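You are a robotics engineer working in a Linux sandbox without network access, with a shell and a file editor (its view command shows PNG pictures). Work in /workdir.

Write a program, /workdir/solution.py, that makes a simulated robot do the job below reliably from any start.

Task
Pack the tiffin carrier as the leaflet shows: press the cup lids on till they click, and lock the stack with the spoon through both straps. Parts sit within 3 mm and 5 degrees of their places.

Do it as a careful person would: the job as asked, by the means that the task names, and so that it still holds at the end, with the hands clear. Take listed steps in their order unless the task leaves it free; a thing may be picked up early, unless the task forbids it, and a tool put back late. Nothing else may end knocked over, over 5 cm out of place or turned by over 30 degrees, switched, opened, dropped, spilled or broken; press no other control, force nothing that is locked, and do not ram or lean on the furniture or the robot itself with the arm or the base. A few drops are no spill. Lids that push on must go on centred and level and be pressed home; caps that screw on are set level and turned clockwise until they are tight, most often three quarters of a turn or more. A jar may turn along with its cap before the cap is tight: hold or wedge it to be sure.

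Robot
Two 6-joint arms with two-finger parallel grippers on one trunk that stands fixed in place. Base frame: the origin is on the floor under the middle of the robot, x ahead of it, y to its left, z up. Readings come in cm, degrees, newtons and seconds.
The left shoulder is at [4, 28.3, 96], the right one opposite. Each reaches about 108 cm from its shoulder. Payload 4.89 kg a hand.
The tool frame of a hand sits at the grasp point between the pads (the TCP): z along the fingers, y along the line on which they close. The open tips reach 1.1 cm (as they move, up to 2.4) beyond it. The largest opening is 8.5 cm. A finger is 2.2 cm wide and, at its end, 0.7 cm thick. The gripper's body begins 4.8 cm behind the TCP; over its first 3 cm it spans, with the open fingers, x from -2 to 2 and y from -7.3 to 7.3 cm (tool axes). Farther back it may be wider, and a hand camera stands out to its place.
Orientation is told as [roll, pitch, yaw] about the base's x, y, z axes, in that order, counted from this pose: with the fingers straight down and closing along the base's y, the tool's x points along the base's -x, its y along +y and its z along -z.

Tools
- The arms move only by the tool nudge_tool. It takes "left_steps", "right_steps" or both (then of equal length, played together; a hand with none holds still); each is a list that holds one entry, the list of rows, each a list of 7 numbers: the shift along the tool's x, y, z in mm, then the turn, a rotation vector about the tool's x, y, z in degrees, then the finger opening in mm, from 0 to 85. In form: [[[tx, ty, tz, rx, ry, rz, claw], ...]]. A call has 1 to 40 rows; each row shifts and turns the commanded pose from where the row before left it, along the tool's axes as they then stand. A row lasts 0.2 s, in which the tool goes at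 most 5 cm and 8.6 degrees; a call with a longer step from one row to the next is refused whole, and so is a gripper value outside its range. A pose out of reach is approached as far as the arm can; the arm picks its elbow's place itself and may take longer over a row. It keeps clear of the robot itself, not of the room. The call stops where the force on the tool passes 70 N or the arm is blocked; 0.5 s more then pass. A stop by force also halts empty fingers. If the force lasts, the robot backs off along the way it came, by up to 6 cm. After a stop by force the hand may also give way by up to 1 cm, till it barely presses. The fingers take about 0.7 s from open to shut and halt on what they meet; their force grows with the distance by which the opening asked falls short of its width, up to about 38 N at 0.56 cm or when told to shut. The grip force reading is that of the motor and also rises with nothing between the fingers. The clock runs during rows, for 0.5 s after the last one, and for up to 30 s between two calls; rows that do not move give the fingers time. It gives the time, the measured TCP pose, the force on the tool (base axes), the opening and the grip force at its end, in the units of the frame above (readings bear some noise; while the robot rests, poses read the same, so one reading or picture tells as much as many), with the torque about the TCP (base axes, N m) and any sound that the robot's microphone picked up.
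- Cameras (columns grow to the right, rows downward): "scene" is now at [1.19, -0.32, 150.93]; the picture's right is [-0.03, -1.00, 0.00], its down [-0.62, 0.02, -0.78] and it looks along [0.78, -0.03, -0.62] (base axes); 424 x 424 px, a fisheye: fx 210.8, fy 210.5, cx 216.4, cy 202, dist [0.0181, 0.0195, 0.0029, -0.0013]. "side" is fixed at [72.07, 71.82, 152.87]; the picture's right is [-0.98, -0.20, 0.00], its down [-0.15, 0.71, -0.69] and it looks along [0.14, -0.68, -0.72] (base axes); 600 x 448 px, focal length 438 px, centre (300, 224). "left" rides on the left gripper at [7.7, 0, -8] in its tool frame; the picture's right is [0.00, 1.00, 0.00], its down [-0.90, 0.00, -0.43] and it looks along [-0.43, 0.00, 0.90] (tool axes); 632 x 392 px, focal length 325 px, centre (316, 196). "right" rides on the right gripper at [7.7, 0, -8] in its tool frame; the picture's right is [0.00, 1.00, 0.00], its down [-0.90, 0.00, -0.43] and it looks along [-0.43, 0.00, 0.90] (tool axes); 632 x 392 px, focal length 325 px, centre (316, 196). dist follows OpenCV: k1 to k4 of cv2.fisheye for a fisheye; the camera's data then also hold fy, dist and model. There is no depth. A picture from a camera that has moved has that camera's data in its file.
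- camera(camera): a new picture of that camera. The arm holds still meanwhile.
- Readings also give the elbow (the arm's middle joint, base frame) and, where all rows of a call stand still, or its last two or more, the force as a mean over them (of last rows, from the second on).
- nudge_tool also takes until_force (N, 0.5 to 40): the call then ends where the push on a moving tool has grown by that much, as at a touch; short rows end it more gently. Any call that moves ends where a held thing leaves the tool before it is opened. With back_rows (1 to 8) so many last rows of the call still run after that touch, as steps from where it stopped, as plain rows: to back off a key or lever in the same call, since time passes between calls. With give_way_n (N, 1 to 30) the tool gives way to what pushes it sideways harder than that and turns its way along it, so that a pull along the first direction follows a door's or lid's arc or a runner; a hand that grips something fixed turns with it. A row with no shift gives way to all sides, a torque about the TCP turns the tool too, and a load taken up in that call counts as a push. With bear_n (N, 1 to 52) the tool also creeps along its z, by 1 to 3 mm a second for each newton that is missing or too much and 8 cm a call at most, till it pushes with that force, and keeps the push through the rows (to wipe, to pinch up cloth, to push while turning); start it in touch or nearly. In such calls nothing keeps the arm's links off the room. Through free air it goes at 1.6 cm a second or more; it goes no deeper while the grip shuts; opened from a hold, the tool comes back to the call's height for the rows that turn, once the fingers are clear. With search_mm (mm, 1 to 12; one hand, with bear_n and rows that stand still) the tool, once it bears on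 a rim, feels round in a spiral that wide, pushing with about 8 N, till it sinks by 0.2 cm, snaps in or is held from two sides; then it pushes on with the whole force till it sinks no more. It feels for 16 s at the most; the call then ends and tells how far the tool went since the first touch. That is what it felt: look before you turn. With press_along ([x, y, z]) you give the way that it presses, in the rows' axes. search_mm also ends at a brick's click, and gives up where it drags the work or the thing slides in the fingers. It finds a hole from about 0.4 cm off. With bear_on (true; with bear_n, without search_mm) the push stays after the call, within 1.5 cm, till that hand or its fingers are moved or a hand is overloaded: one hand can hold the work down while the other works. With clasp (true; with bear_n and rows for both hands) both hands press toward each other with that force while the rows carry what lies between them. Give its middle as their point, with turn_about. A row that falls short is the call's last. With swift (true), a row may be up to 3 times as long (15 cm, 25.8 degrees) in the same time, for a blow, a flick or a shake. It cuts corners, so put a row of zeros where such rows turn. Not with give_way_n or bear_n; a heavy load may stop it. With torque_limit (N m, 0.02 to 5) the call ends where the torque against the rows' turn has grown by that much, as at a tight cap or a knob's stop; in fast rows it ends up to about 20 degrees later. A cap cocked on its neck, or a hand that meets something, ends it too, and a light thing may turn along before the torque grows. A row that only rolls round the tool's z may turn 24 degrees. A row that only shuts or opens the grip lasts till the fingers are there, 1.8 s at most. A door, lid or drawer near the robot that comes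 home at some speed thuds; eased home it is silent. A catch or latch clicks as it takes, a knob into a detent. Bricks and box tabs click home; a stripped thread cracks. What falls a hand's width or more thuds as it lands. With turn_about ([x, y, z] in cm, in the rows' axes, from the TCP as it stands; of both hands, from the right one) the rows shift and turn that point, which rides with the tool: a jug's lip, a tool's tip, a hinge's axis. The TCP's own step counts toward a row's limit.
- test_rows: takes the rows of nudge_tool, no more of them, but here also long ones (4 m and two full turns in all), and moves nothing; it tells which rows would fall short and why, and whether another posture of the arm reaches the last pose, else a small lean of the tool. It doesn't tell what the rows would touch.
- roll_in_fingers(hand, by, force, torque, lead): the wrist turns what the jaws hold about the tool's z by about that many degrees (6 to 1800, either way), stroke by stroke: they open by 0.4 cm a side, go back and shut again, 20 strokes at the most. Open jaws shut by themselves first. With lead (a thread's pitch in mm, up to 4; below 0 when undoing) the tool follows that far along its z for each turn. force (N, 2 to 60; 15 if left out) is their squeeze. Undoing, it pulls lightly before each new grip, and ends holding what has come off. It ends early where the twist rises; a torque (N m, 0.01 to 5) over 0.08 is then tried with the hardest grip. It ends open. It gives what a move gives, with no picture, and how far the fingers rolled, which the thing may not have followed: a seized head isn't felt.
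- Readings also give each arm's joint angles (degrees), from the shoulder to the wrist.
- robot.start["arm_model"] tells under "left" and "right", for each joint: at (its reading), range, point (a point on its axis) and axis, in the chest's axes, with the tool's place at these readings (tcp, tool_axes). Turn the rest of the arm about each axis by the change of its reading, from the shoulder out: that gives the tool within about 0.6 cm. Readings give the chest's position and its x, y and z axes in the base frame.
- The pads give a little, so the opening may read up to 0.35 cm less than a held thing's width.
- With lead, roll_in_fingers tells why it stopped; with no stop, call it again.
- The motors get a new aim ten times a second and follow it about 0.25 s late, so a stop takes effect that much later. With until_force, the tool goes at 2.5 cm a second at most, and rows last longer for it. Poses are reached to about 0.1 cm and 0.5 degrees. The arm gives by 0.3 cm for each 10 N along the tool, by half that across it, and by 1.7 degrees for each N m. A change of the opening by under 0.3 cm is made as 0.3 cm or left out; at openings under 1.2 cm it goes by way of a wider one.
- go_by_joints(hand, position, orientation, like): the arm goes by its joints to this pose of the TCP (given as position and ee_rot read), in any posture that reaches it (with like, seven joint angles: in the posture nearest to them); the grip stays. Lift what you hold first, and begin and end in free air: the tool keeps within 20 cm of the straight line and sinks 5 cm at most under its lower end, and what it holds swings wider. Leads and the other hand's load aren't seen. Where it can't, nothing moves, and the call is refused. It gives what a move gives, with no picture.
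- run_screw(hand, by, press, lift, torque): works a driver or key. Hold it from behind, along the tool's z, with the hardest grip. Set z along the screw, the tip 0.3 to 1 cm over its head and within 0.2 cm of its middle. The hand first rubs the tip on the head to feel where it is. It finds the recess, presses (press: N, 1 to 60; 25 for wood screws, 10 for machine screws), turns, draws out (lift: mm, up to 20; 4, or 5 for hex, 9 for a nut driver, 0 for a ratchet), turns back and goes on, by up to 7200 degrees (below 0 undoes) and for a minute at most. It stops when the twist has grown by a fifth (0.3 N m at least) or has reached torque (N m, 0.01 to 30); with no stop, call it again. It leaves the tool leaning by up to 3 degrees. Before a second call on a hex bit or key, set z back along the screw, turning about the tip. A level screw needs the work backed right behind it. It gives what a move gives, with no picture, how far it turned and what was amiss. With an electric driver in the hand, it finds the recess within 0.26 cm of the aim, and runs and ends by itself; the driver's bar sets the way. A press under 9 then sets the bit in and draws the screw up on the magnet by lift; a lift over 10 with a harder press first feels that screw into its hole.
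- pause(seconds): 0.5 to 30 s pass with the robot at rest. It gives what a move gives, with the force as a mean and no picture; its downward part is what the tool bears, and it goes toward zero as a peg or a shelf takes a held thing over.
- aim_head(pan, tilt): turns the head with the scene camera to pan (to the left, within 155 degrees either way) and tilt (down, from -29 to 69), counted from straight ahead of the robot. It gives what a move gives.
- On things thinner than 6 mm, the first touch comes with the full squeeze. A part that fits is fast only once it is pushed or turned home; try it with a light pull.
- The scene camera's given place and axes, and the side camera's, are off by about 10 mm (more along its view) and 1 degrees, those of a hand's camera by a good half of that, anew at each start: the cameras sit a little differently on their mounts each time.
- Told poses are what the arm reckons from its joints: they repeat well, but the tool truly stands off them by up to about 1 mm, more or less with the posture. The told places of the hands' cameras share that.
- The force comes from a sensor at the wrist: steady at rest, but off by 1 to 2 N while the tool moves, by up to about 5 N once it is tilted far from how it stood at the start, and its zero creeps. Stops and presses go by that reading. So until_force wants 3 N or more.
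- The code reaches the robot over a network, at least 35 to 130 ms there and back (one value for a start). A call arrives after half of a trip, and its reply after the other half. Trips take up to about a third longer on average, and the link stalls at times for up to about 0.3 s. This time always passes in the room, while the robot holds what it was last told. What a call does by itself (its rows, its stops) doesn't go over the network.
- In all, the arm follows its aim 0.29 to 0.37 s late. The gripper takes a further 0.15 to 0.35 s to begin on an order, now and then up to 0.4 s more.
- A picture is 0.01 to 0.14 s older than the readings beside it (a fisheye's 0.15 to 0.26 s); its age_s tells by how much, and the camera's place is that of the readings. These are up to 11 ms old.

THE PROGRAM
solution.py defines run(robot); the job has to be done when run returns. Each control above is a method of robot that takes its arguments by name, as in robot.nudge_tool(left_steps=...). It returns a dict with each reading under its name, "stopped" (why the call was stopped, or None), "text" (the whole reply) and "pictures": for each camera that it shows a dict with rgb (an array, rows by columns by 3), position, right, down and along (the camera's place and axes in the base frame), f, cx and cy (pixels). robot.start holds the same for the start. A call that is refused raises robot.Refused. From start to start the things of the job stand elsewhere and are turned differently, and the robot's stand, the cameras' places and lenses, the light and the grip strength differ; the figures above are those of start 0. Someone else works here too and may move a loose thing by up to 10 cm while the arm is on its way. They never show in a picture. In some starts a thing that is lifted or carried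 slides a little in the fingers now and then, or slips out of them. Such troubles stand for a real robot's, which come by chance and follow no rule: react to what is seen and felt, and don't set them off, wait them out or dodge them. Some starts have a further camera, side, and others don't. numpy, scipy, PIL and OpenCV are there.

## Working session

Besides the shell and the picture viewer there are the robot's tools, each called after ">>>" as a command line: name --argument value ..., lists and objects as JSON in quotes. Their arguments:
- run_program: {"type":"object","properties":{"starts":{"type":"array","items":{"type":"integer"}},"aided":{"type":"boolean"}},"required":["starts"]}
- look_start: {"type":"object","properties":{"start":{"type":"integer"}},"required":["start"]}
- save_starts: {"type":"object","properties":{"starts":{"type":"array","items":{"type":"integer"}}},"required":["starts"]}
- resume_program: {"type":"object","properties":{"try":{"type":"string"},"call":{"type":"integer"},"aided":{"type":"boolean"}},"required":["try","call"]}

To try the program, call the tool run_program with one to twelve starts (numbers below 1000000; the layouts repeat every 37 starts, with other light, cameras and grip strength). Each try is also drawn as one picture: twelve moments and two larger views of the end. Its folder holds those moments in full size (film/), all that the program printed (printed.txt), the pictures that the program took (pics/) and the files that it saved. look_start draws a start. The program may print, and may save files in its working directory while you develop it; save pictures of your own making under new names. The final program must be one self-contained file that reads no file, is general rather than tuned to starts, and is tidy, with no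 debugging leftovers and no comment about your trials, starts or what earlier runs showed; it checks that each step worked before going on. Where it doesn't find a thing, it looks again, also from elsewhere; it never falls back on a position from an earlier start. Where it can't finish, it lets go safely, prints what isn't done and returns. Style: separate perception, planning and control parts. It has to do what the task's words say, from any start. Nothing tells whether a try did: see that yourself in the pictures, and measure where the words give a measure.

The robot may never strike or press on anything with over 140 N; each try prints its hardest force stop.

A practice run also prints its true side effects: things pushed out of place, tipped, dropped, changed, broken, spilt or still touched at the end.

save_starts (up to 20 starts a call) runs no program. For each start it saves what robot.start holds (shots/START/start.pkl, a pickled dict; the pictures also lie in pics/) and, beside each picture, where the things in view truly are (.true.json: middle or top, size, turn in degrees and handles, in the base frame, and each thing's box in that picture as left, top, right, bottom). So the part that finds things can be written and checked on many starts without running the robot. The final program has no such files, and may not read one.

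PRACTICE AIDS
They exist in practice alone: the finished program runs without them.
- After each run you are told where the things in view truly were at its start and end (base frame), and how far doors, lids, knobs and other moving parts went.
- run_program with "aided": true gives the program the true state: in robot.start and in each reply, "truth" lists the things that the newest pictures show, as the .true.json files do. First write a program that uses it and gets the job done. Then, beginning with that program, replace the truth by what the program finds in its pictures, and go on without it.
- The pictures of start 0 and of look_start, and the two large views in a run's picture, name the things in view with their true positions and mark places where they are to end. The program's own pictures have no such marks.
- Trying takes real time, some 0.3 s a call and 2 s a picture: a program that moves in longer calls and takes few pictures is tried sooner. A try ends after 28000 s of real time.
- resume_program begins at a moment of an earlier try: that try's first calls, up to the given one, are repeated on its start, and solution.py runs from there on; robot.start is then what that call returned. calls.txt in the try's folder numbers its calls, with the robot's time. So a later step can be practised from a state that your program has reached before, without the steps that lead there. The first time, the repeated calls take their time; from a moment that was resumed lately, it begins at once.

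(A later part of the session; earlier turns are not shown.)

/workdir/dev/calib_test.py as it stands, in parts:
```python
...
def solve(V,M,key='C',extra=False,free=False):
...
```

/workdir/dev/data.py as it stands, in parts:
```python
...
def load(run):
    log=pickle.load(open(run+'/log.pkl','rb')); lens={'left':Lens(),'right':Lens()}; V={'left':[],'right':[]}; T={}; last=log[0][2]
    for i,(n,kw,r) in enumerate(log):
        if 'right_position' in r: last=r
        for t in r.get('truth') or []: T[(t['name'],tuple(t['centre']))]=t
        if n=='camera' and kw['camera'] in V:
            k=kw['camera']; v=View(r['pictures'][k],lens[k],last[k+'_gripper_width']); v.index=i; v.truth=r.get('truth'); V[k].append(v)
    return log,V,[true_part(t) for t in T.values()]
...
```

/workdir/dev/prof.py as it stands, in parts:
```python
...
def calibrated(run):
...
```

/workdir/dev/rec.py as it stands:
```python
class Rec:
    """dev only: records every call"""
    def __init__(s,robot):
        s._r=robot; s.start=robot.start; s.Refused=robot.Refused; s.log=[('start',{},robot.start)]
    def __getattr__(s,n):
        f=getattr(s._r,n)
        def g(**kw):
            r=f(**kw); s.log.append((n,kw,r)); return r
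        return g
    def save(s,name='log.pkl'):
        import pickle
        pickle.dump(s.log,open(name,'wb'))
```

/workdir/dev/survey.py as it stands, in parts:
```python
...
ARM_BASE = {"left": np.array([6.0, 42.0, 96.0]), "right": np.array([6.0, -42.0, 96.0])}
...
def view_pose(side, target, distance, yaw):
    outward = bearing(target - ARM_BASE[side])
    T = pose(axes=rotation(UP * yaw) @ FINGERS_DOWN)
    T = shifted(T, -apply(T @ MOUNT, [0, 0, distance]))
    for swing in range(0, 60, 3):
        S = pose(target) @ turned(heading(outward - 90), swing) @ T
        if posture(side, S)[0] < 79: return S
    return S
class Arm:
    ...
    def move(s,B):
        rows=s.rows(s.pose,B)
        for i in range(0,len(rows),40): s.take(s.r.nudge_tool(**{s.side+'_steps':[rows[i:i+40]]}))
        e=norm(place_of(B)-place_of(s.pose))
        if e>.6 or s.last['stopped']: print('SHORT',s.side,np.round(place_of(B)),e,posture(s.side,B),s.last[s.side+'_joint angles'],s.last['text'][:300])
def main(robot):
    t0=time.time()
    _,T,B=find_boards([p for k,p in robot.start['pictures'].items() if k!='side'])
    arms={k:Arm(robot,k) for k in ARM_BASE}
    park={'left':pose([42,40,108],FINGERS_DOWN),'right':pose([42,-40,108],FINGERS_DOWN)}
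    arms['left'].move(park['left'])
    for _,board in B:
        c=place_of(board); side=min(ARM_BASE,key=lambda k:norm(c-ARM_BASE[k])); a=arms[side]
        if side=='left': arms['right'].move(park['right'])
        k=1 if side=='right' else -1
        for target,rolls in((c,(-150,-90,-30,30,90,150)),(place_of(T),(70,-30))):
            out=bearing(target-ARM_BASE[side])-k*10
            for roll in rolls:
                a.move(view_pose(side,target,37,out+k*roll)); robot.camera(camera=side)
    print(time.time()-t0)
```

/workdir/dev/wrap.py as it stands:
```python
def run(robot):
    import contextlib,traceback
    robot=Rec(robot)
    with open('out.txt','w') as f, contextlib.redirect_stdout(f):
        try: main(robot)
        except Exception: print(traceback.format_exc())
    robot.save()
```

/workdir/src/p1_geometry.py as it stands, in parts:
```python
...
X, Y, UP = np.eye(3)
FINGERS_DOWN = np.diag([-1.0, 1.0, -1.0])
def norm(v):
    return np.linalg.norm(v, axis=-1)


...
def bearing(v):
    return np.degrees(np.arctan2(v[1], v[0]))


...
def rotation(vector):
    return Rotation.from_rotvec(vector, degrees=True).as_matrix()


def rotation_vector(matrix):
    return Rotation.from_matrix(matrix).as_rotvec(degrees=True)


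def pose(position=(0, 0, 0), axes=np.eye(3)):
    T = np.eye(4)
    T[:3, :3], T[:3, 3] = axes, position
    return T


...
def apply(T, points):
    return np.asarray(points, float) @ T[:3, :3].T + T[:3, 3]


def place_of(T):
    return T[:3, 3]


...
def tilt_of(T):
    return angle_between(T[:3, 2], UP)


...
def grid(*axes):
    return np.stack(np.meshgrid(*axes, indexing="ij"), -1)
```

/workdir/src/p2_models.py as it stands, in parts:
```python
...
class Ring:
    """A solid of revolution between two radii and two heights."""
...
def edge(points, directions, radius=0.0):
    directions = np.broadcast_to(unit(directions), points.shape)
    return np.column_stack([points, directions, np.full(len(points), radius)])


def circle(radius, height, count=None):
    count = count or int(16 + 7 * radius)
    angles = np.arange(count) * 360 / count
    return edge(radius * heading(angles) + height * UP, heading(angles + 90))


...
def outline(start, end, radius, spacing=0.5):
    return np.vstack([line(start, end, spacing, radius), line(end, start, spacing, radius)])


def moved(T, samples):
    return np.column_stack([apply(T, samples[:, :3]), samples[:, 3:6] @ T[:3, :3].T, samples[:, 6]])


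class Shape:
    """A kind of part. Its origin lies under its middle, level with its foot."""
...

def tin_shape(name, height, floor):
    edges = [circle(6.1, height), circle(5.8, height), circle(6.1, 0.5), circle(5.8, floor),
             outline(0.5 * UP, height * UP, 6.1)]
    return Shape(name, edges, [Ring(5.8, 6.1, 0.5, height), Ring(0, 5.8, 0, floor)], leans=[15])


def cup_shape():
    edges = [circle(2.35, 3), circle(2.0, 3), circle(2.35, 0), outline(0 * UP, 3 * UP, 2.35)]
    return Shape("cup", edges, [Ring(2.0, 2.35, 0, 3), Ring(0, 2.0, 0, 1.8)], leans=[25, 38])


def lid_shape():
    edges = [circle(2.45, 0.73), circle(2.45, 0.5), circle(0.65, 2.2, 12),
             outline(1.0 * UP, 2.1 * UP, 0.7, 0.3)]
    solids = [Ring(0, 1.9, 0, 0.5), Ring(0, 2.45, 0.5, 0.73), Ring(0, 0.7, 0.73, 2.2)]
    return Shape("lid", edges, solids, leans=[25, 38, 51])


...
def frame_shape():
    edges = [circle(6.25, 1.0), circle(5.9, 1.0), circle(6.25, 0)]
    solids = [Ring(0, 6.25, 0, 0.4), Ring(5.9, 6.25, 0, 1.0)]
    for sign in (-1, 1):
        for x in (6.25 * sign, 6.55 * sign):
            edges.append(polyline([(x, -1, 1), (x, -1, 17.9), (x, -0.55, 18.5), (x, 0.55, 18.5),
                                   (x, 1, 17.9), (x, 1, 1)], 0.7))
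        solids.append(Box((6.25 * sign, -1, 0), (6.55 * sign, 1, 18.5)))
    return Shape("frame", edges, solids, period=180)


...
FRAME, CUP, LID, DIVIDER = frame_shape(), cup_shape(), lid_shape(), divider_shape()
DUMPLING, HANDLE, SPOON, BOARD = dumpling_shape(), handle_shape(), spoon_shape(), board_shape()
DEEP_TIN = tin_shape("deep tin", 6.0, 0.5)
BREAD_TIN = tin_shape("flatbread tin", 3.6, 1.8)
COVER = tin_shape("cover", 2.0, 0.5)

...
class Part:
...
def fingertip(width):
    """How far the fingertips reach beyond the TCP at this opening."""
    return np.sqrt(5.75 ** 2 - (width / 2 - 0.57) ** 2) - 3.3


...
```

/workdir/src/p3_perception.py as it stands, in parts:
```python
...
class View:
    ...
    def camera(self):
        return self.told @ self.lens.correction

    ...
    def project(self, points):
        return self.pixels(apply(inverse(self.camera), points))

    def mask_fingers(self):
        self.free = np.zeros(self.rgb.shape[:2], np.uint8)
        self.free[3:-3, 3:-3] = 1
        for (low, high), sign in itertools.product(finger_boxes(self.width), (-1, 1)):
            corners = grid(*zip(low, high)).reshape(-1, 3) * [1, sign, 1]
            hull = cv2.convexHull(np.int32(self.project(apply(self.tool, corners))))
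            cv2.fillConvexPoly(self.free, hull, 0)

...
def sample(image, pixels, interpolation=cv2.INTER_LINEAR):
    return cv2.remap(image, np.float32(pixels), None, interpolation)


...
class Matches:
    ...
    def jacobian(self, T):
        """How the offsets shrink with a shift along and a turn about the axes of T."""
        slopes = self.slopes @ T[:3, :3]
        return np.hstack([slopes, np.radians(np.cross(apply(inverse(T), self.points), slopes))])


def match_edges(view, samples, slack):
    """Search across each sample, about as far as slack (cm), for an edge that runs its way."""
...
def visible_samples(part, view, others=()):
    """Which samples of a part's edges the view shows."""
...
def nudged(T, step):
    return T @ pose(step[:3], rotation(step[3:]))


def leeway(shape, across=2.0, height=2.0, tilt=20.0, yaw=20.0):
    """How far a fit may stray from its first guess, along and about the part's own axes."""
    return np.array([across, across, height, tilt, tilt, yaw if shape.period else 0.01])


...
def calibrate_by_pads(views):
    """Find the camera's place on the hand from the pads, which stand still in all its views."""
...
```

View /workdir/pics/m1.png

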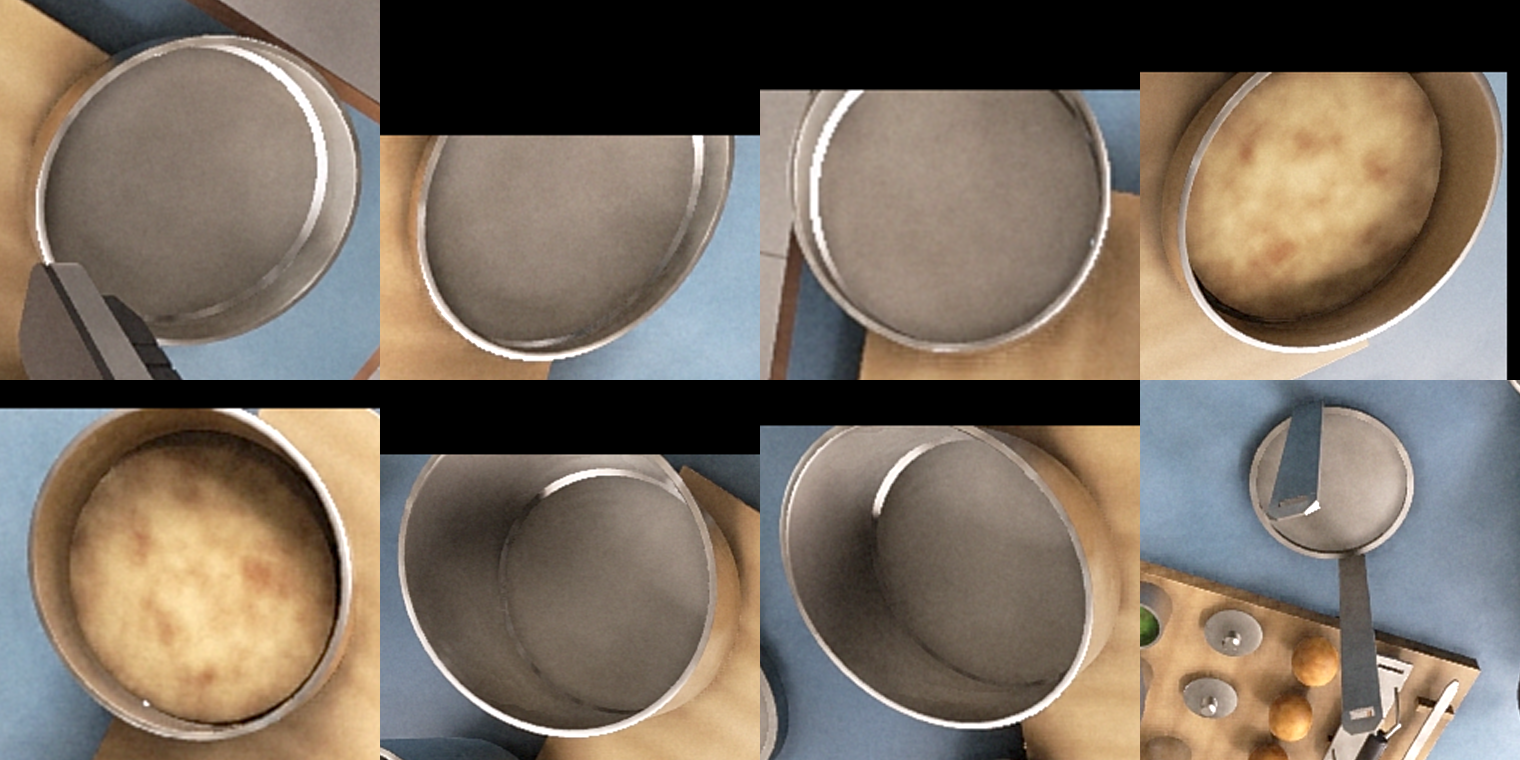

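View /workdir/pics/m2.png

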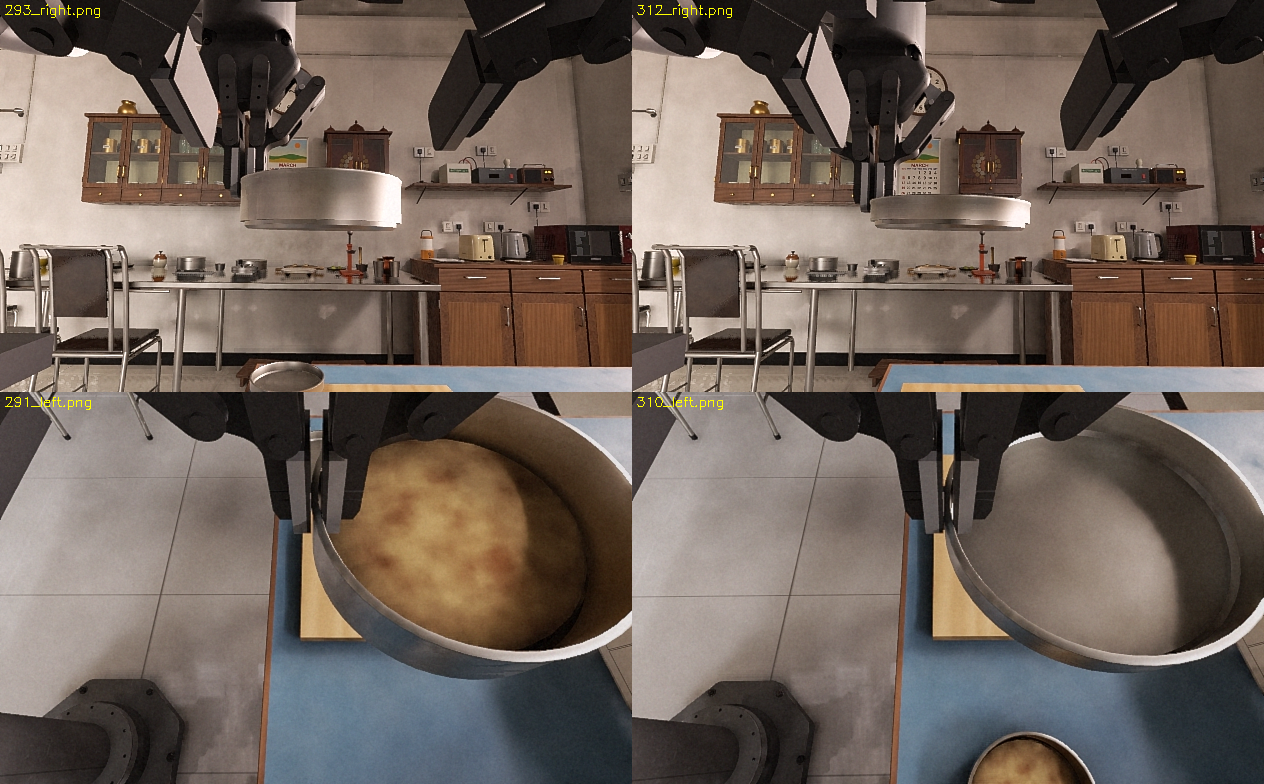

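```bash
cd /workdir; cat > /tmp/a.py <<'EOF'
exec(open('/workdir/dev/prof.py').read().split("if __name__")[0])
def bead(r,z,rho):
    a=circle(r,z); b=a.copy(); b[:,3:6]*=-1; c=np.vstack([a,b]); c[:,6]=rho; return c
rim={}
for sh in(DEEP_TIN,BREAD_TIN,COVER):
    h=sh.height; sh.edges=bead(5.95,h-.15,.16); sh.solids=[Ring(5.85,6.05,.5,h-.2),Ring(0,5.8,0,.3)]
data=[]
for run in ['runs/008_start6','runs/008_start0','runs/008_start7','runs/017_start1','runs/017_start0','runs/017_start22']:
    log,V,P=calibrated(run)
    for p in P:
        if p.tilt>3 or p.shape not in (DEEP_TIN,BREAD_TIN,COVER): continue
        for k in V:
            W=[v for v in V[k] if norm(place_of(v.camera)-p.place)<44]
            if len(W)<4: continue
            q=fit(p,W,leeway(p.shape,height=.01,tilt=.01)); f=fit(q,W,leeway(p.shape),slack=.15)
            print(run[5:],k,p.shape.name,q.place-p.place,round(q.score,2),f.place-p.place,round(tilt_of(f.pose),1),round(f.score,2))
            data.append((q,W))
def score(sh,e,solids=None):
    tot=n=0
    for q,W in data:
        if q.shape is not sh: continue
        s=Shape('x',[e],solids or sh.solids); x=Part(s,q.pose)
        for v in W:
            ch=visible_samples(x,v)
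            if ch.sum()>3: m=match_edges(v,moved(q.pose,e[ch]),.01); tot+=m.quality.sum(); n+=ch.sum()
    return tot/max(n,1)
from scipy.optimize import minimize
for sh in(DEEP_TIN,BREAD_TIN,COVER):
    h=sh.height; sh.solids=[Ring(5.85,6.05,.5,h-.3),Ring(0,5.4,0,.2)]
    def opt(name,f,x0):
        r=minimize(lambda x:-score(sh,f(*x)),x0,method='Nelder-Mead',options=dict(xatol=.01,fatol=.002,maxfev=45,initial_simplex=np.vstack([x0,x0+.08*np.eye(len(x0))]))); print(sh.name,name,r.x,round(-r.fun,2))
    opt('bead',bead,np.array([5.95,h-.15,.16]))
    opt('outer',circle,np.array([6.1,h-.1])); opt('inner',circle,np.array([5.8,h-.1]))
    opt('floor',circle,np.array([5.5,.45 if sh is not BREAD_TIN else 1.1])); opt('chamfer',circle,np.array([5.8,.7])); opt('bottom',circle,np.array([6.1,.5]))
EOF
time python /tmp/a.py | tail -42
```

```text
008_start6 left deep tin [-0.02 -0.1   0.  ] 0.49 [ 0.01 -0.2   0.12] 1.1 0.53
008_start6 left cover [-0.08 -0.11 -0.  ] 0.61 [-0.13  0.02 -0.22] 1.3 0.65
008_start6 left flatbread tin [-0.14  0.06 -0.  ] 0.53 [-0.02  0.17 -0.13] 1.8 0.56
008_start0 left deep tin [-0.11  0.02  0.01] 0.61 [-0.18  0.08  0.11] 0.6 0.64
008_start0 left cover [-0.18 -0.04 -0.01] 0.61 [-0.19 -0.02 -0.14] 0.3 0.64
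008_start0 left flatbread tin [-0.14  0.04 -0.  ] 0.6 [-0.12  0.   -0.06] 1.3 0.62
008_start0 left deep tin [-0.07  0.11 -0.  ] 0.62 [-0.02  0.14 -0.06] 0.5 0.63
008_start7 left deep tin [-0.22 -0.05  0.  ] 0.41 [-0.32 -0.14  0.05] 1.2 0.43
008_start7 left cover [-0.08  0.14 -0.  ] 0.49 [-0.23  0.35 -0.23] 2.0 0.56
008_start7 left flatbread tin [ 0.1   0.08 -0.  ] 0.47 [ 0.22  0.24 -0.17] 2.0 0.54
008_start7 left deep tin [-0.04 -0.18 -0.  ] 0.39 [ 0.16 -0.33 -0.24] 1.8 0.43
017_start1 right deep tin [-0.18 -0.16 -0.  ] 0.58 [-0.21 -0.24  0.01] 0.8 0.59
017_start1 right cover [-0.09 -0.21 -0.  ] 0.51 [-0.07 -0.26 -0.1 ] 1.5 0.56
017_start1 right flatbread tin [ 0.05 -0.13 -0.01] 0.63 [ 0.12 -0.17 -0.16] 0.3 0.68
017_start1 right deep tin [ 0.06 -0.31 -0.  ] 0.52 [ 0.15 -0.48 -0.12] 1.0 0.59
017_start0 left deep tin [-0.15  0.03  0.  ] 0.62 [-0.18 -0.    0.  ] 0.5 0.63
017_start0 left cover [-0.13 -0.11 -0.  ] 0.59 [-0.19 -0.1  -0.13] 1.0 0.61
017_start0 left flatbread tin [-0.12  0.02 -0.01] 0.58 [-0.11  0.01 -0.16] 0.8 0.62
017_start0 left deep tin [-0.09  0.12 -0.01] 0.63 [-0.03  0.15 -0.11] 0.6 0.66
017_start22 left deep tin [-0.05 -0.24  0.02] 0.59 [-0.03 -0.19  0.26] 0.2 0.78
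017_start22 left flatbread tin [ 0.1  -0.18  0.01] 0.6 [ 0.05 -0.29  0.32] 0.4 0.86
017_start22 left deep tin [ 0.08 -0.28  0.01] 0.61 [-0.04 -0.25  0.32] 0.3 0.82
deep tin bead [5.97 5.9  0.14] 0.57
deep tin outer [6.12 5.86] 0.61
deep tin inner [5.83 5.91] 0.55
deep tin floor [5.7  0.47] 0.52
deep tin chamfer [5.74 0.45] 0.52
deep tin bottom [6.08 0.49] 0.36
flatbread tin bead [5.97 3.39 0.14] 0.59
flatbread tin outer [6.12 3.29] 0.62
flatbread tin inner [5.84 3.59] 0.59
flatbread tin floor [5.56 1.1 ] 0.5
flatbread tin chamfer [5.56 1.11] 0.5
flatbread tin bottom [6.04 0.36] 0.43
cover bead [5.96 1.77 0.14] 0.59
cover outer [6.12 1.82] 0.6
cover inner [5.77 1.73] 0.57
cover floor [5.74 0.41] 0.52
cover chamfer [5.75 0.6 ] 0.53
cover bottom [6.05 1.51] 0.65
real	0m29.181s
user	0m29.105s
sys	0m0.352s
```

```bash
cd /workdir; python - <<'EOF'
s=open('src/p2_models.py').read()
a=s.index('def tin_shape'); b=s.index('def cup_shape')
s=s[:a]+'''def tin_shape(name, height, floor):
    """An open tin with a rounded rim; floor is the radius and height of what is seen inside it."""
    edges = [bead(5.96, height - 0.14, 0.15), circle(*floor), circle(6.08, 0.5),
             outline(0.5 * UP, (height - 0.3) * UP, 6.08)]
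    return Shape(name, edges, [Ring(5.8, 6.1, 0.5, height), Ring(0, 5.8, 0, floor[1])], leans=[15])


'''+s[b:]
s=s.replace('''def moved(T, samples)''','''def bead(radius, height, thickness):
    """Both outlines of a rolled rim."""
    core = circle(radius, height)
    return np.vstack([edge(core[:, :3], sign * core[:, 3:6], thickness) for sign in (-1, 1)])


def moved(T, samples)''')
s=s.replace('6.0, 0.5)','6.0, (5.7, 0.45))').replace('3.6, 1.8)','3.6, (5.56, 1.1))').replace('2.0, 0.5)','2.0, (5.7, 0.45))')
s=s.replace('Ring(5.8, 6.1, 0.5, height), Ring(0, 5.8, 0, floor[1])]','Ring(5.8, 6.1, 0.5, height - 0.14), Ring(5.9, 6.02, 0.5, height),\n                                Ring(0, 5.8, 0, floor[1])]')
s=s.replace('circle(6.25, 1.0), circle(5.9, 1.0), circle(6.25, 0)]','circle(6.27, 0.95), circle(5.82, 0.95), circle(6.25, 0)]').replace('Ring(5.9, 6.25, 0, 1.0)','Ring(5.82, 6.25, 0, 0.95)')
s=s.replace('circle(2.45, 0.73), circle(2.45, 0.5), circle(0.65, 2.2, 12)','circle(2.46, 0.7), circle(0.48, 2.2, 12)').replace('outline(1.0 * UP, 2.1 * UP, 0.7, 0.3)]','outline(1.0 * UP, 2.0 * UP, 0.7, 0.3), circle(0.7, 1.95, 12)]').replace('Ring(0, 2.45, 0.5, 0.73), Ring(0, 0.7, 0.73, 2.2)','Ring(0, 2.45, 0.5, 0.72), Ring(0, 0.7, 0.72, 1.97),\n              Ring(0, 0.5, 1.9, 2.2)')
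s=s.replace('circle(2.0, 3)','circle(2.04, 3)').replace('Ring(2.0, 2.35, 0, 3), Ring(0, 2.0,','Ring(2.04, 2.35, 0, 3), Ring(0, 2.04,')
open('src/p2_models.py','w').write(s)
EOF
cat >> dev/data.py <<'EOF'
def d6(T): return np.r_[place_of(T),rotation_vector(T[:3,:3])]
def true_lens(W,P):
    """lens from the true heights of flat parts, without the pads"""
    calibrate_by_pads(W); lens=W[0].lens
    flat=[p for p in P if p.tilt<1 and p.shape in (CUP,LID,DEEP_TIN,BREAD_TIN,COVER,FRAME)]
    flat=[p for p in flat if fit(p,W,leeway(p.shape)).score>.3]
    for it,spread in enumerate([.3,.2,.15,.1,.06,.06,.06]):
        N=np.eye(6)*.1; g=np.zeros(6)
        for p in flat:
            for v in W:
                ch=visible_samples(p,v)
                if ch.sum()<8: continue
                m=match_edges(v,moved(p.pose,p.shape.edges[ch]),spread); J=m.jacobian(v.camera); N+=J.T*m.weights@J*10; g+=J.T*m.weights@m.offsets*10
        lens.correction=nudged(lens.correction,-np.linalg.solve(N,g))
    for v in W: v.mask_fingers()
RUNS=sorted(glob.glob('/workdir/runs/008*'))+sorted(glob.glob('/workdir/runs/017*'))
EOF
cat > /tmp/a.py <<'EOF'
exec(open('/workdir/dev/data.py').read())
rows=[]
for run in RUNS:
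    log,V,P=load(run)
    for k,W in V.items():
        if not W: continue
        true_lens(W,P); print(run[14:],k,d6(W[0].lens.correction),W[0].width)
        mean=np.mean([np.sqrt(v.rgb) for v in W],0); v=W[0]; ims=[]
        for s in(-1,1):
            G=grid([1.1],s*(v.width/2+np.arange(-.5,1.5,.02)),fingertip(v.width)+np.arange(-5,.6,.02))[0]
            im=sample(mean,v.project(apply(v.tool,G))); ims.append(np.uint8(np.clip((im/np.median(im[38:55,100:220])-.3)/.9,0,1)*255))
        rows.append(np.vstack(ims)[:,:,::-1])
avg=np.mean(rows,0); rows+=[np.uint8(avg)]*(15-len(rows))
cv2.imwrite('pics/m1.png',np.vstack([np.hstack(rows[i:i+5]) for i in range(0,15,5)]))
a=(avg[:100]+avg[100:]).mean(2)/2
pr=a[:,90:220].mean(1); g=np.gradient(pr); print('y',[(round(-.5+.02*i,2),round(g[i],1)) for i in range(1,99) if abs(g[i])>=max(abs(g[i-1]),abs(g[i+1]),2)])
pr=a[38:56].mean(0); g=np.gradient(pr); print('z',[(round(-5+.02*i,2),round(g[i],1)) for i in range(1,279) if abs(g[i])>=max(abs(g[i-1]),abs(g[i+1]),1.5)])
EOF
time python /tmp/a.py
```

```text
008_start0 left [-0.03  0.38  0.1  -0.18 -0.38  0.26] 8.52
008_start0 right [ 0.21  0.59 -0.3   0.09 -0.08  0.19] 8.52
008_start22 left [ 0.94 -0.06 -0.48 -0.24  0.1  -0.48] 8.5
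008_start22 right [-0.45  0.1   0.02 -0.7   0.23  0.01] 8.5
008_start6 left [-0.02 -0.52 -0.22 -0.48  0.01  0.35] 8.53
008_start6 right [ 0.33  0.35 -1.48 -0.02 -0.31 -0.82] 8.53
008_start7 left [-0.15 -0.29  0.42 -0.29  0.06 -0.15] 8.53
008_start7 right [ 0.12 -0.08 -0.79 -0.27  0.08  0.1 ] 8.53
017_start0 left [-0.13  0.4   0.16 -0.13 -0.24  0.23] 8.52
017_start0 right [ 0.21  0.62 -0.29  0.15 -0.07  0.17] 8.52
017_start1 right [-0.41  0.19 -1.43 -0.18  0.15  0.17] 8.51
017_start22 left [ 0.76  0.14 -0.13 -0.04  0.19 -0.66] 8.5
017_start22 right [-0.4   0.19  0.03 -0.6   0.16 -0.01] 8.5
y [(0.16, np.float64(10.2)), (0.22, np.float64(10.6)), (0.46, np.float64(2.4)), (0.74, np.float64(-10.3)), (0.98, np.float64(5.6)), (1.1, np.float64(6.6))]
z [(-4.96, np.float64(4.8)), (-4.46, np.float64(1.5)), (-4.4, np.float64(1.9)), (-4.24, np.float64(4.2)), (-4.04, np.float64(3.0)), (-3.92, np.float64(7.2)), (-3.78, np.float64(11.9)), (-3.7, np.float64(4.3)), (-0.48, np.float64(-1.9)), (-0.36, np.float64(-3.3)), (-0.3, np.float64(-4.9))]
real	0m10.715s
user	0m10.753s
sys	0m0.259s
```

View /workdir/pics/m1.png

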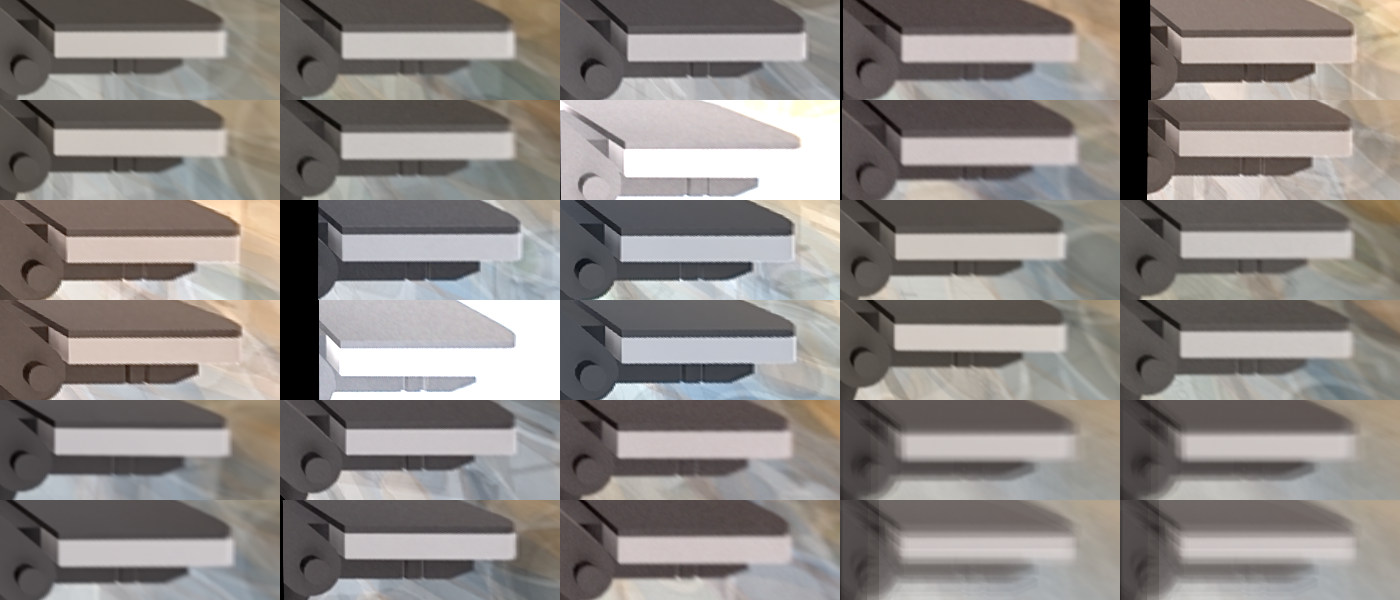

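```bash
cd /workdir; python - <<'EOF'
s=open('dev/survey.py').read()
a=s.index("    for _,board in B:")
s=s[:a]+'''    for n,(_,board) in enumerate(B):
        c=place_of(board); side=min(ARM_BASE,key=lambda k:norm(c-ARM_BASE[k])); a=arms[side]
        if side=='left': arms['right'].move(park['right'])
        k=1 if side=='right' else -1
        for target,rolls in((c,(-150,-90,-30,30,90,150)),(place_of(T),(80,-20) if n==0 or side=='left' else (30,-80))):
            out=bearing(target-ARM_BASE[side])-k*10
            for roll in rolls:
                a.move(view_pose(side,target,38+3*n,out+k*roll)); robot.camera(camera=side)
    a.move(T@pose([2,0,28],rotation(-25*Y)@FINGERS_DOWN)); robot.camera(camera=side)
'''
open('dev/survey.py','w').write(s)
EOF
cat src/p1_geometry.py dev/boards_part.py dev/survey.py dev/rec.py dev/wrap.py > solution.py
```

```text
(no output)
```

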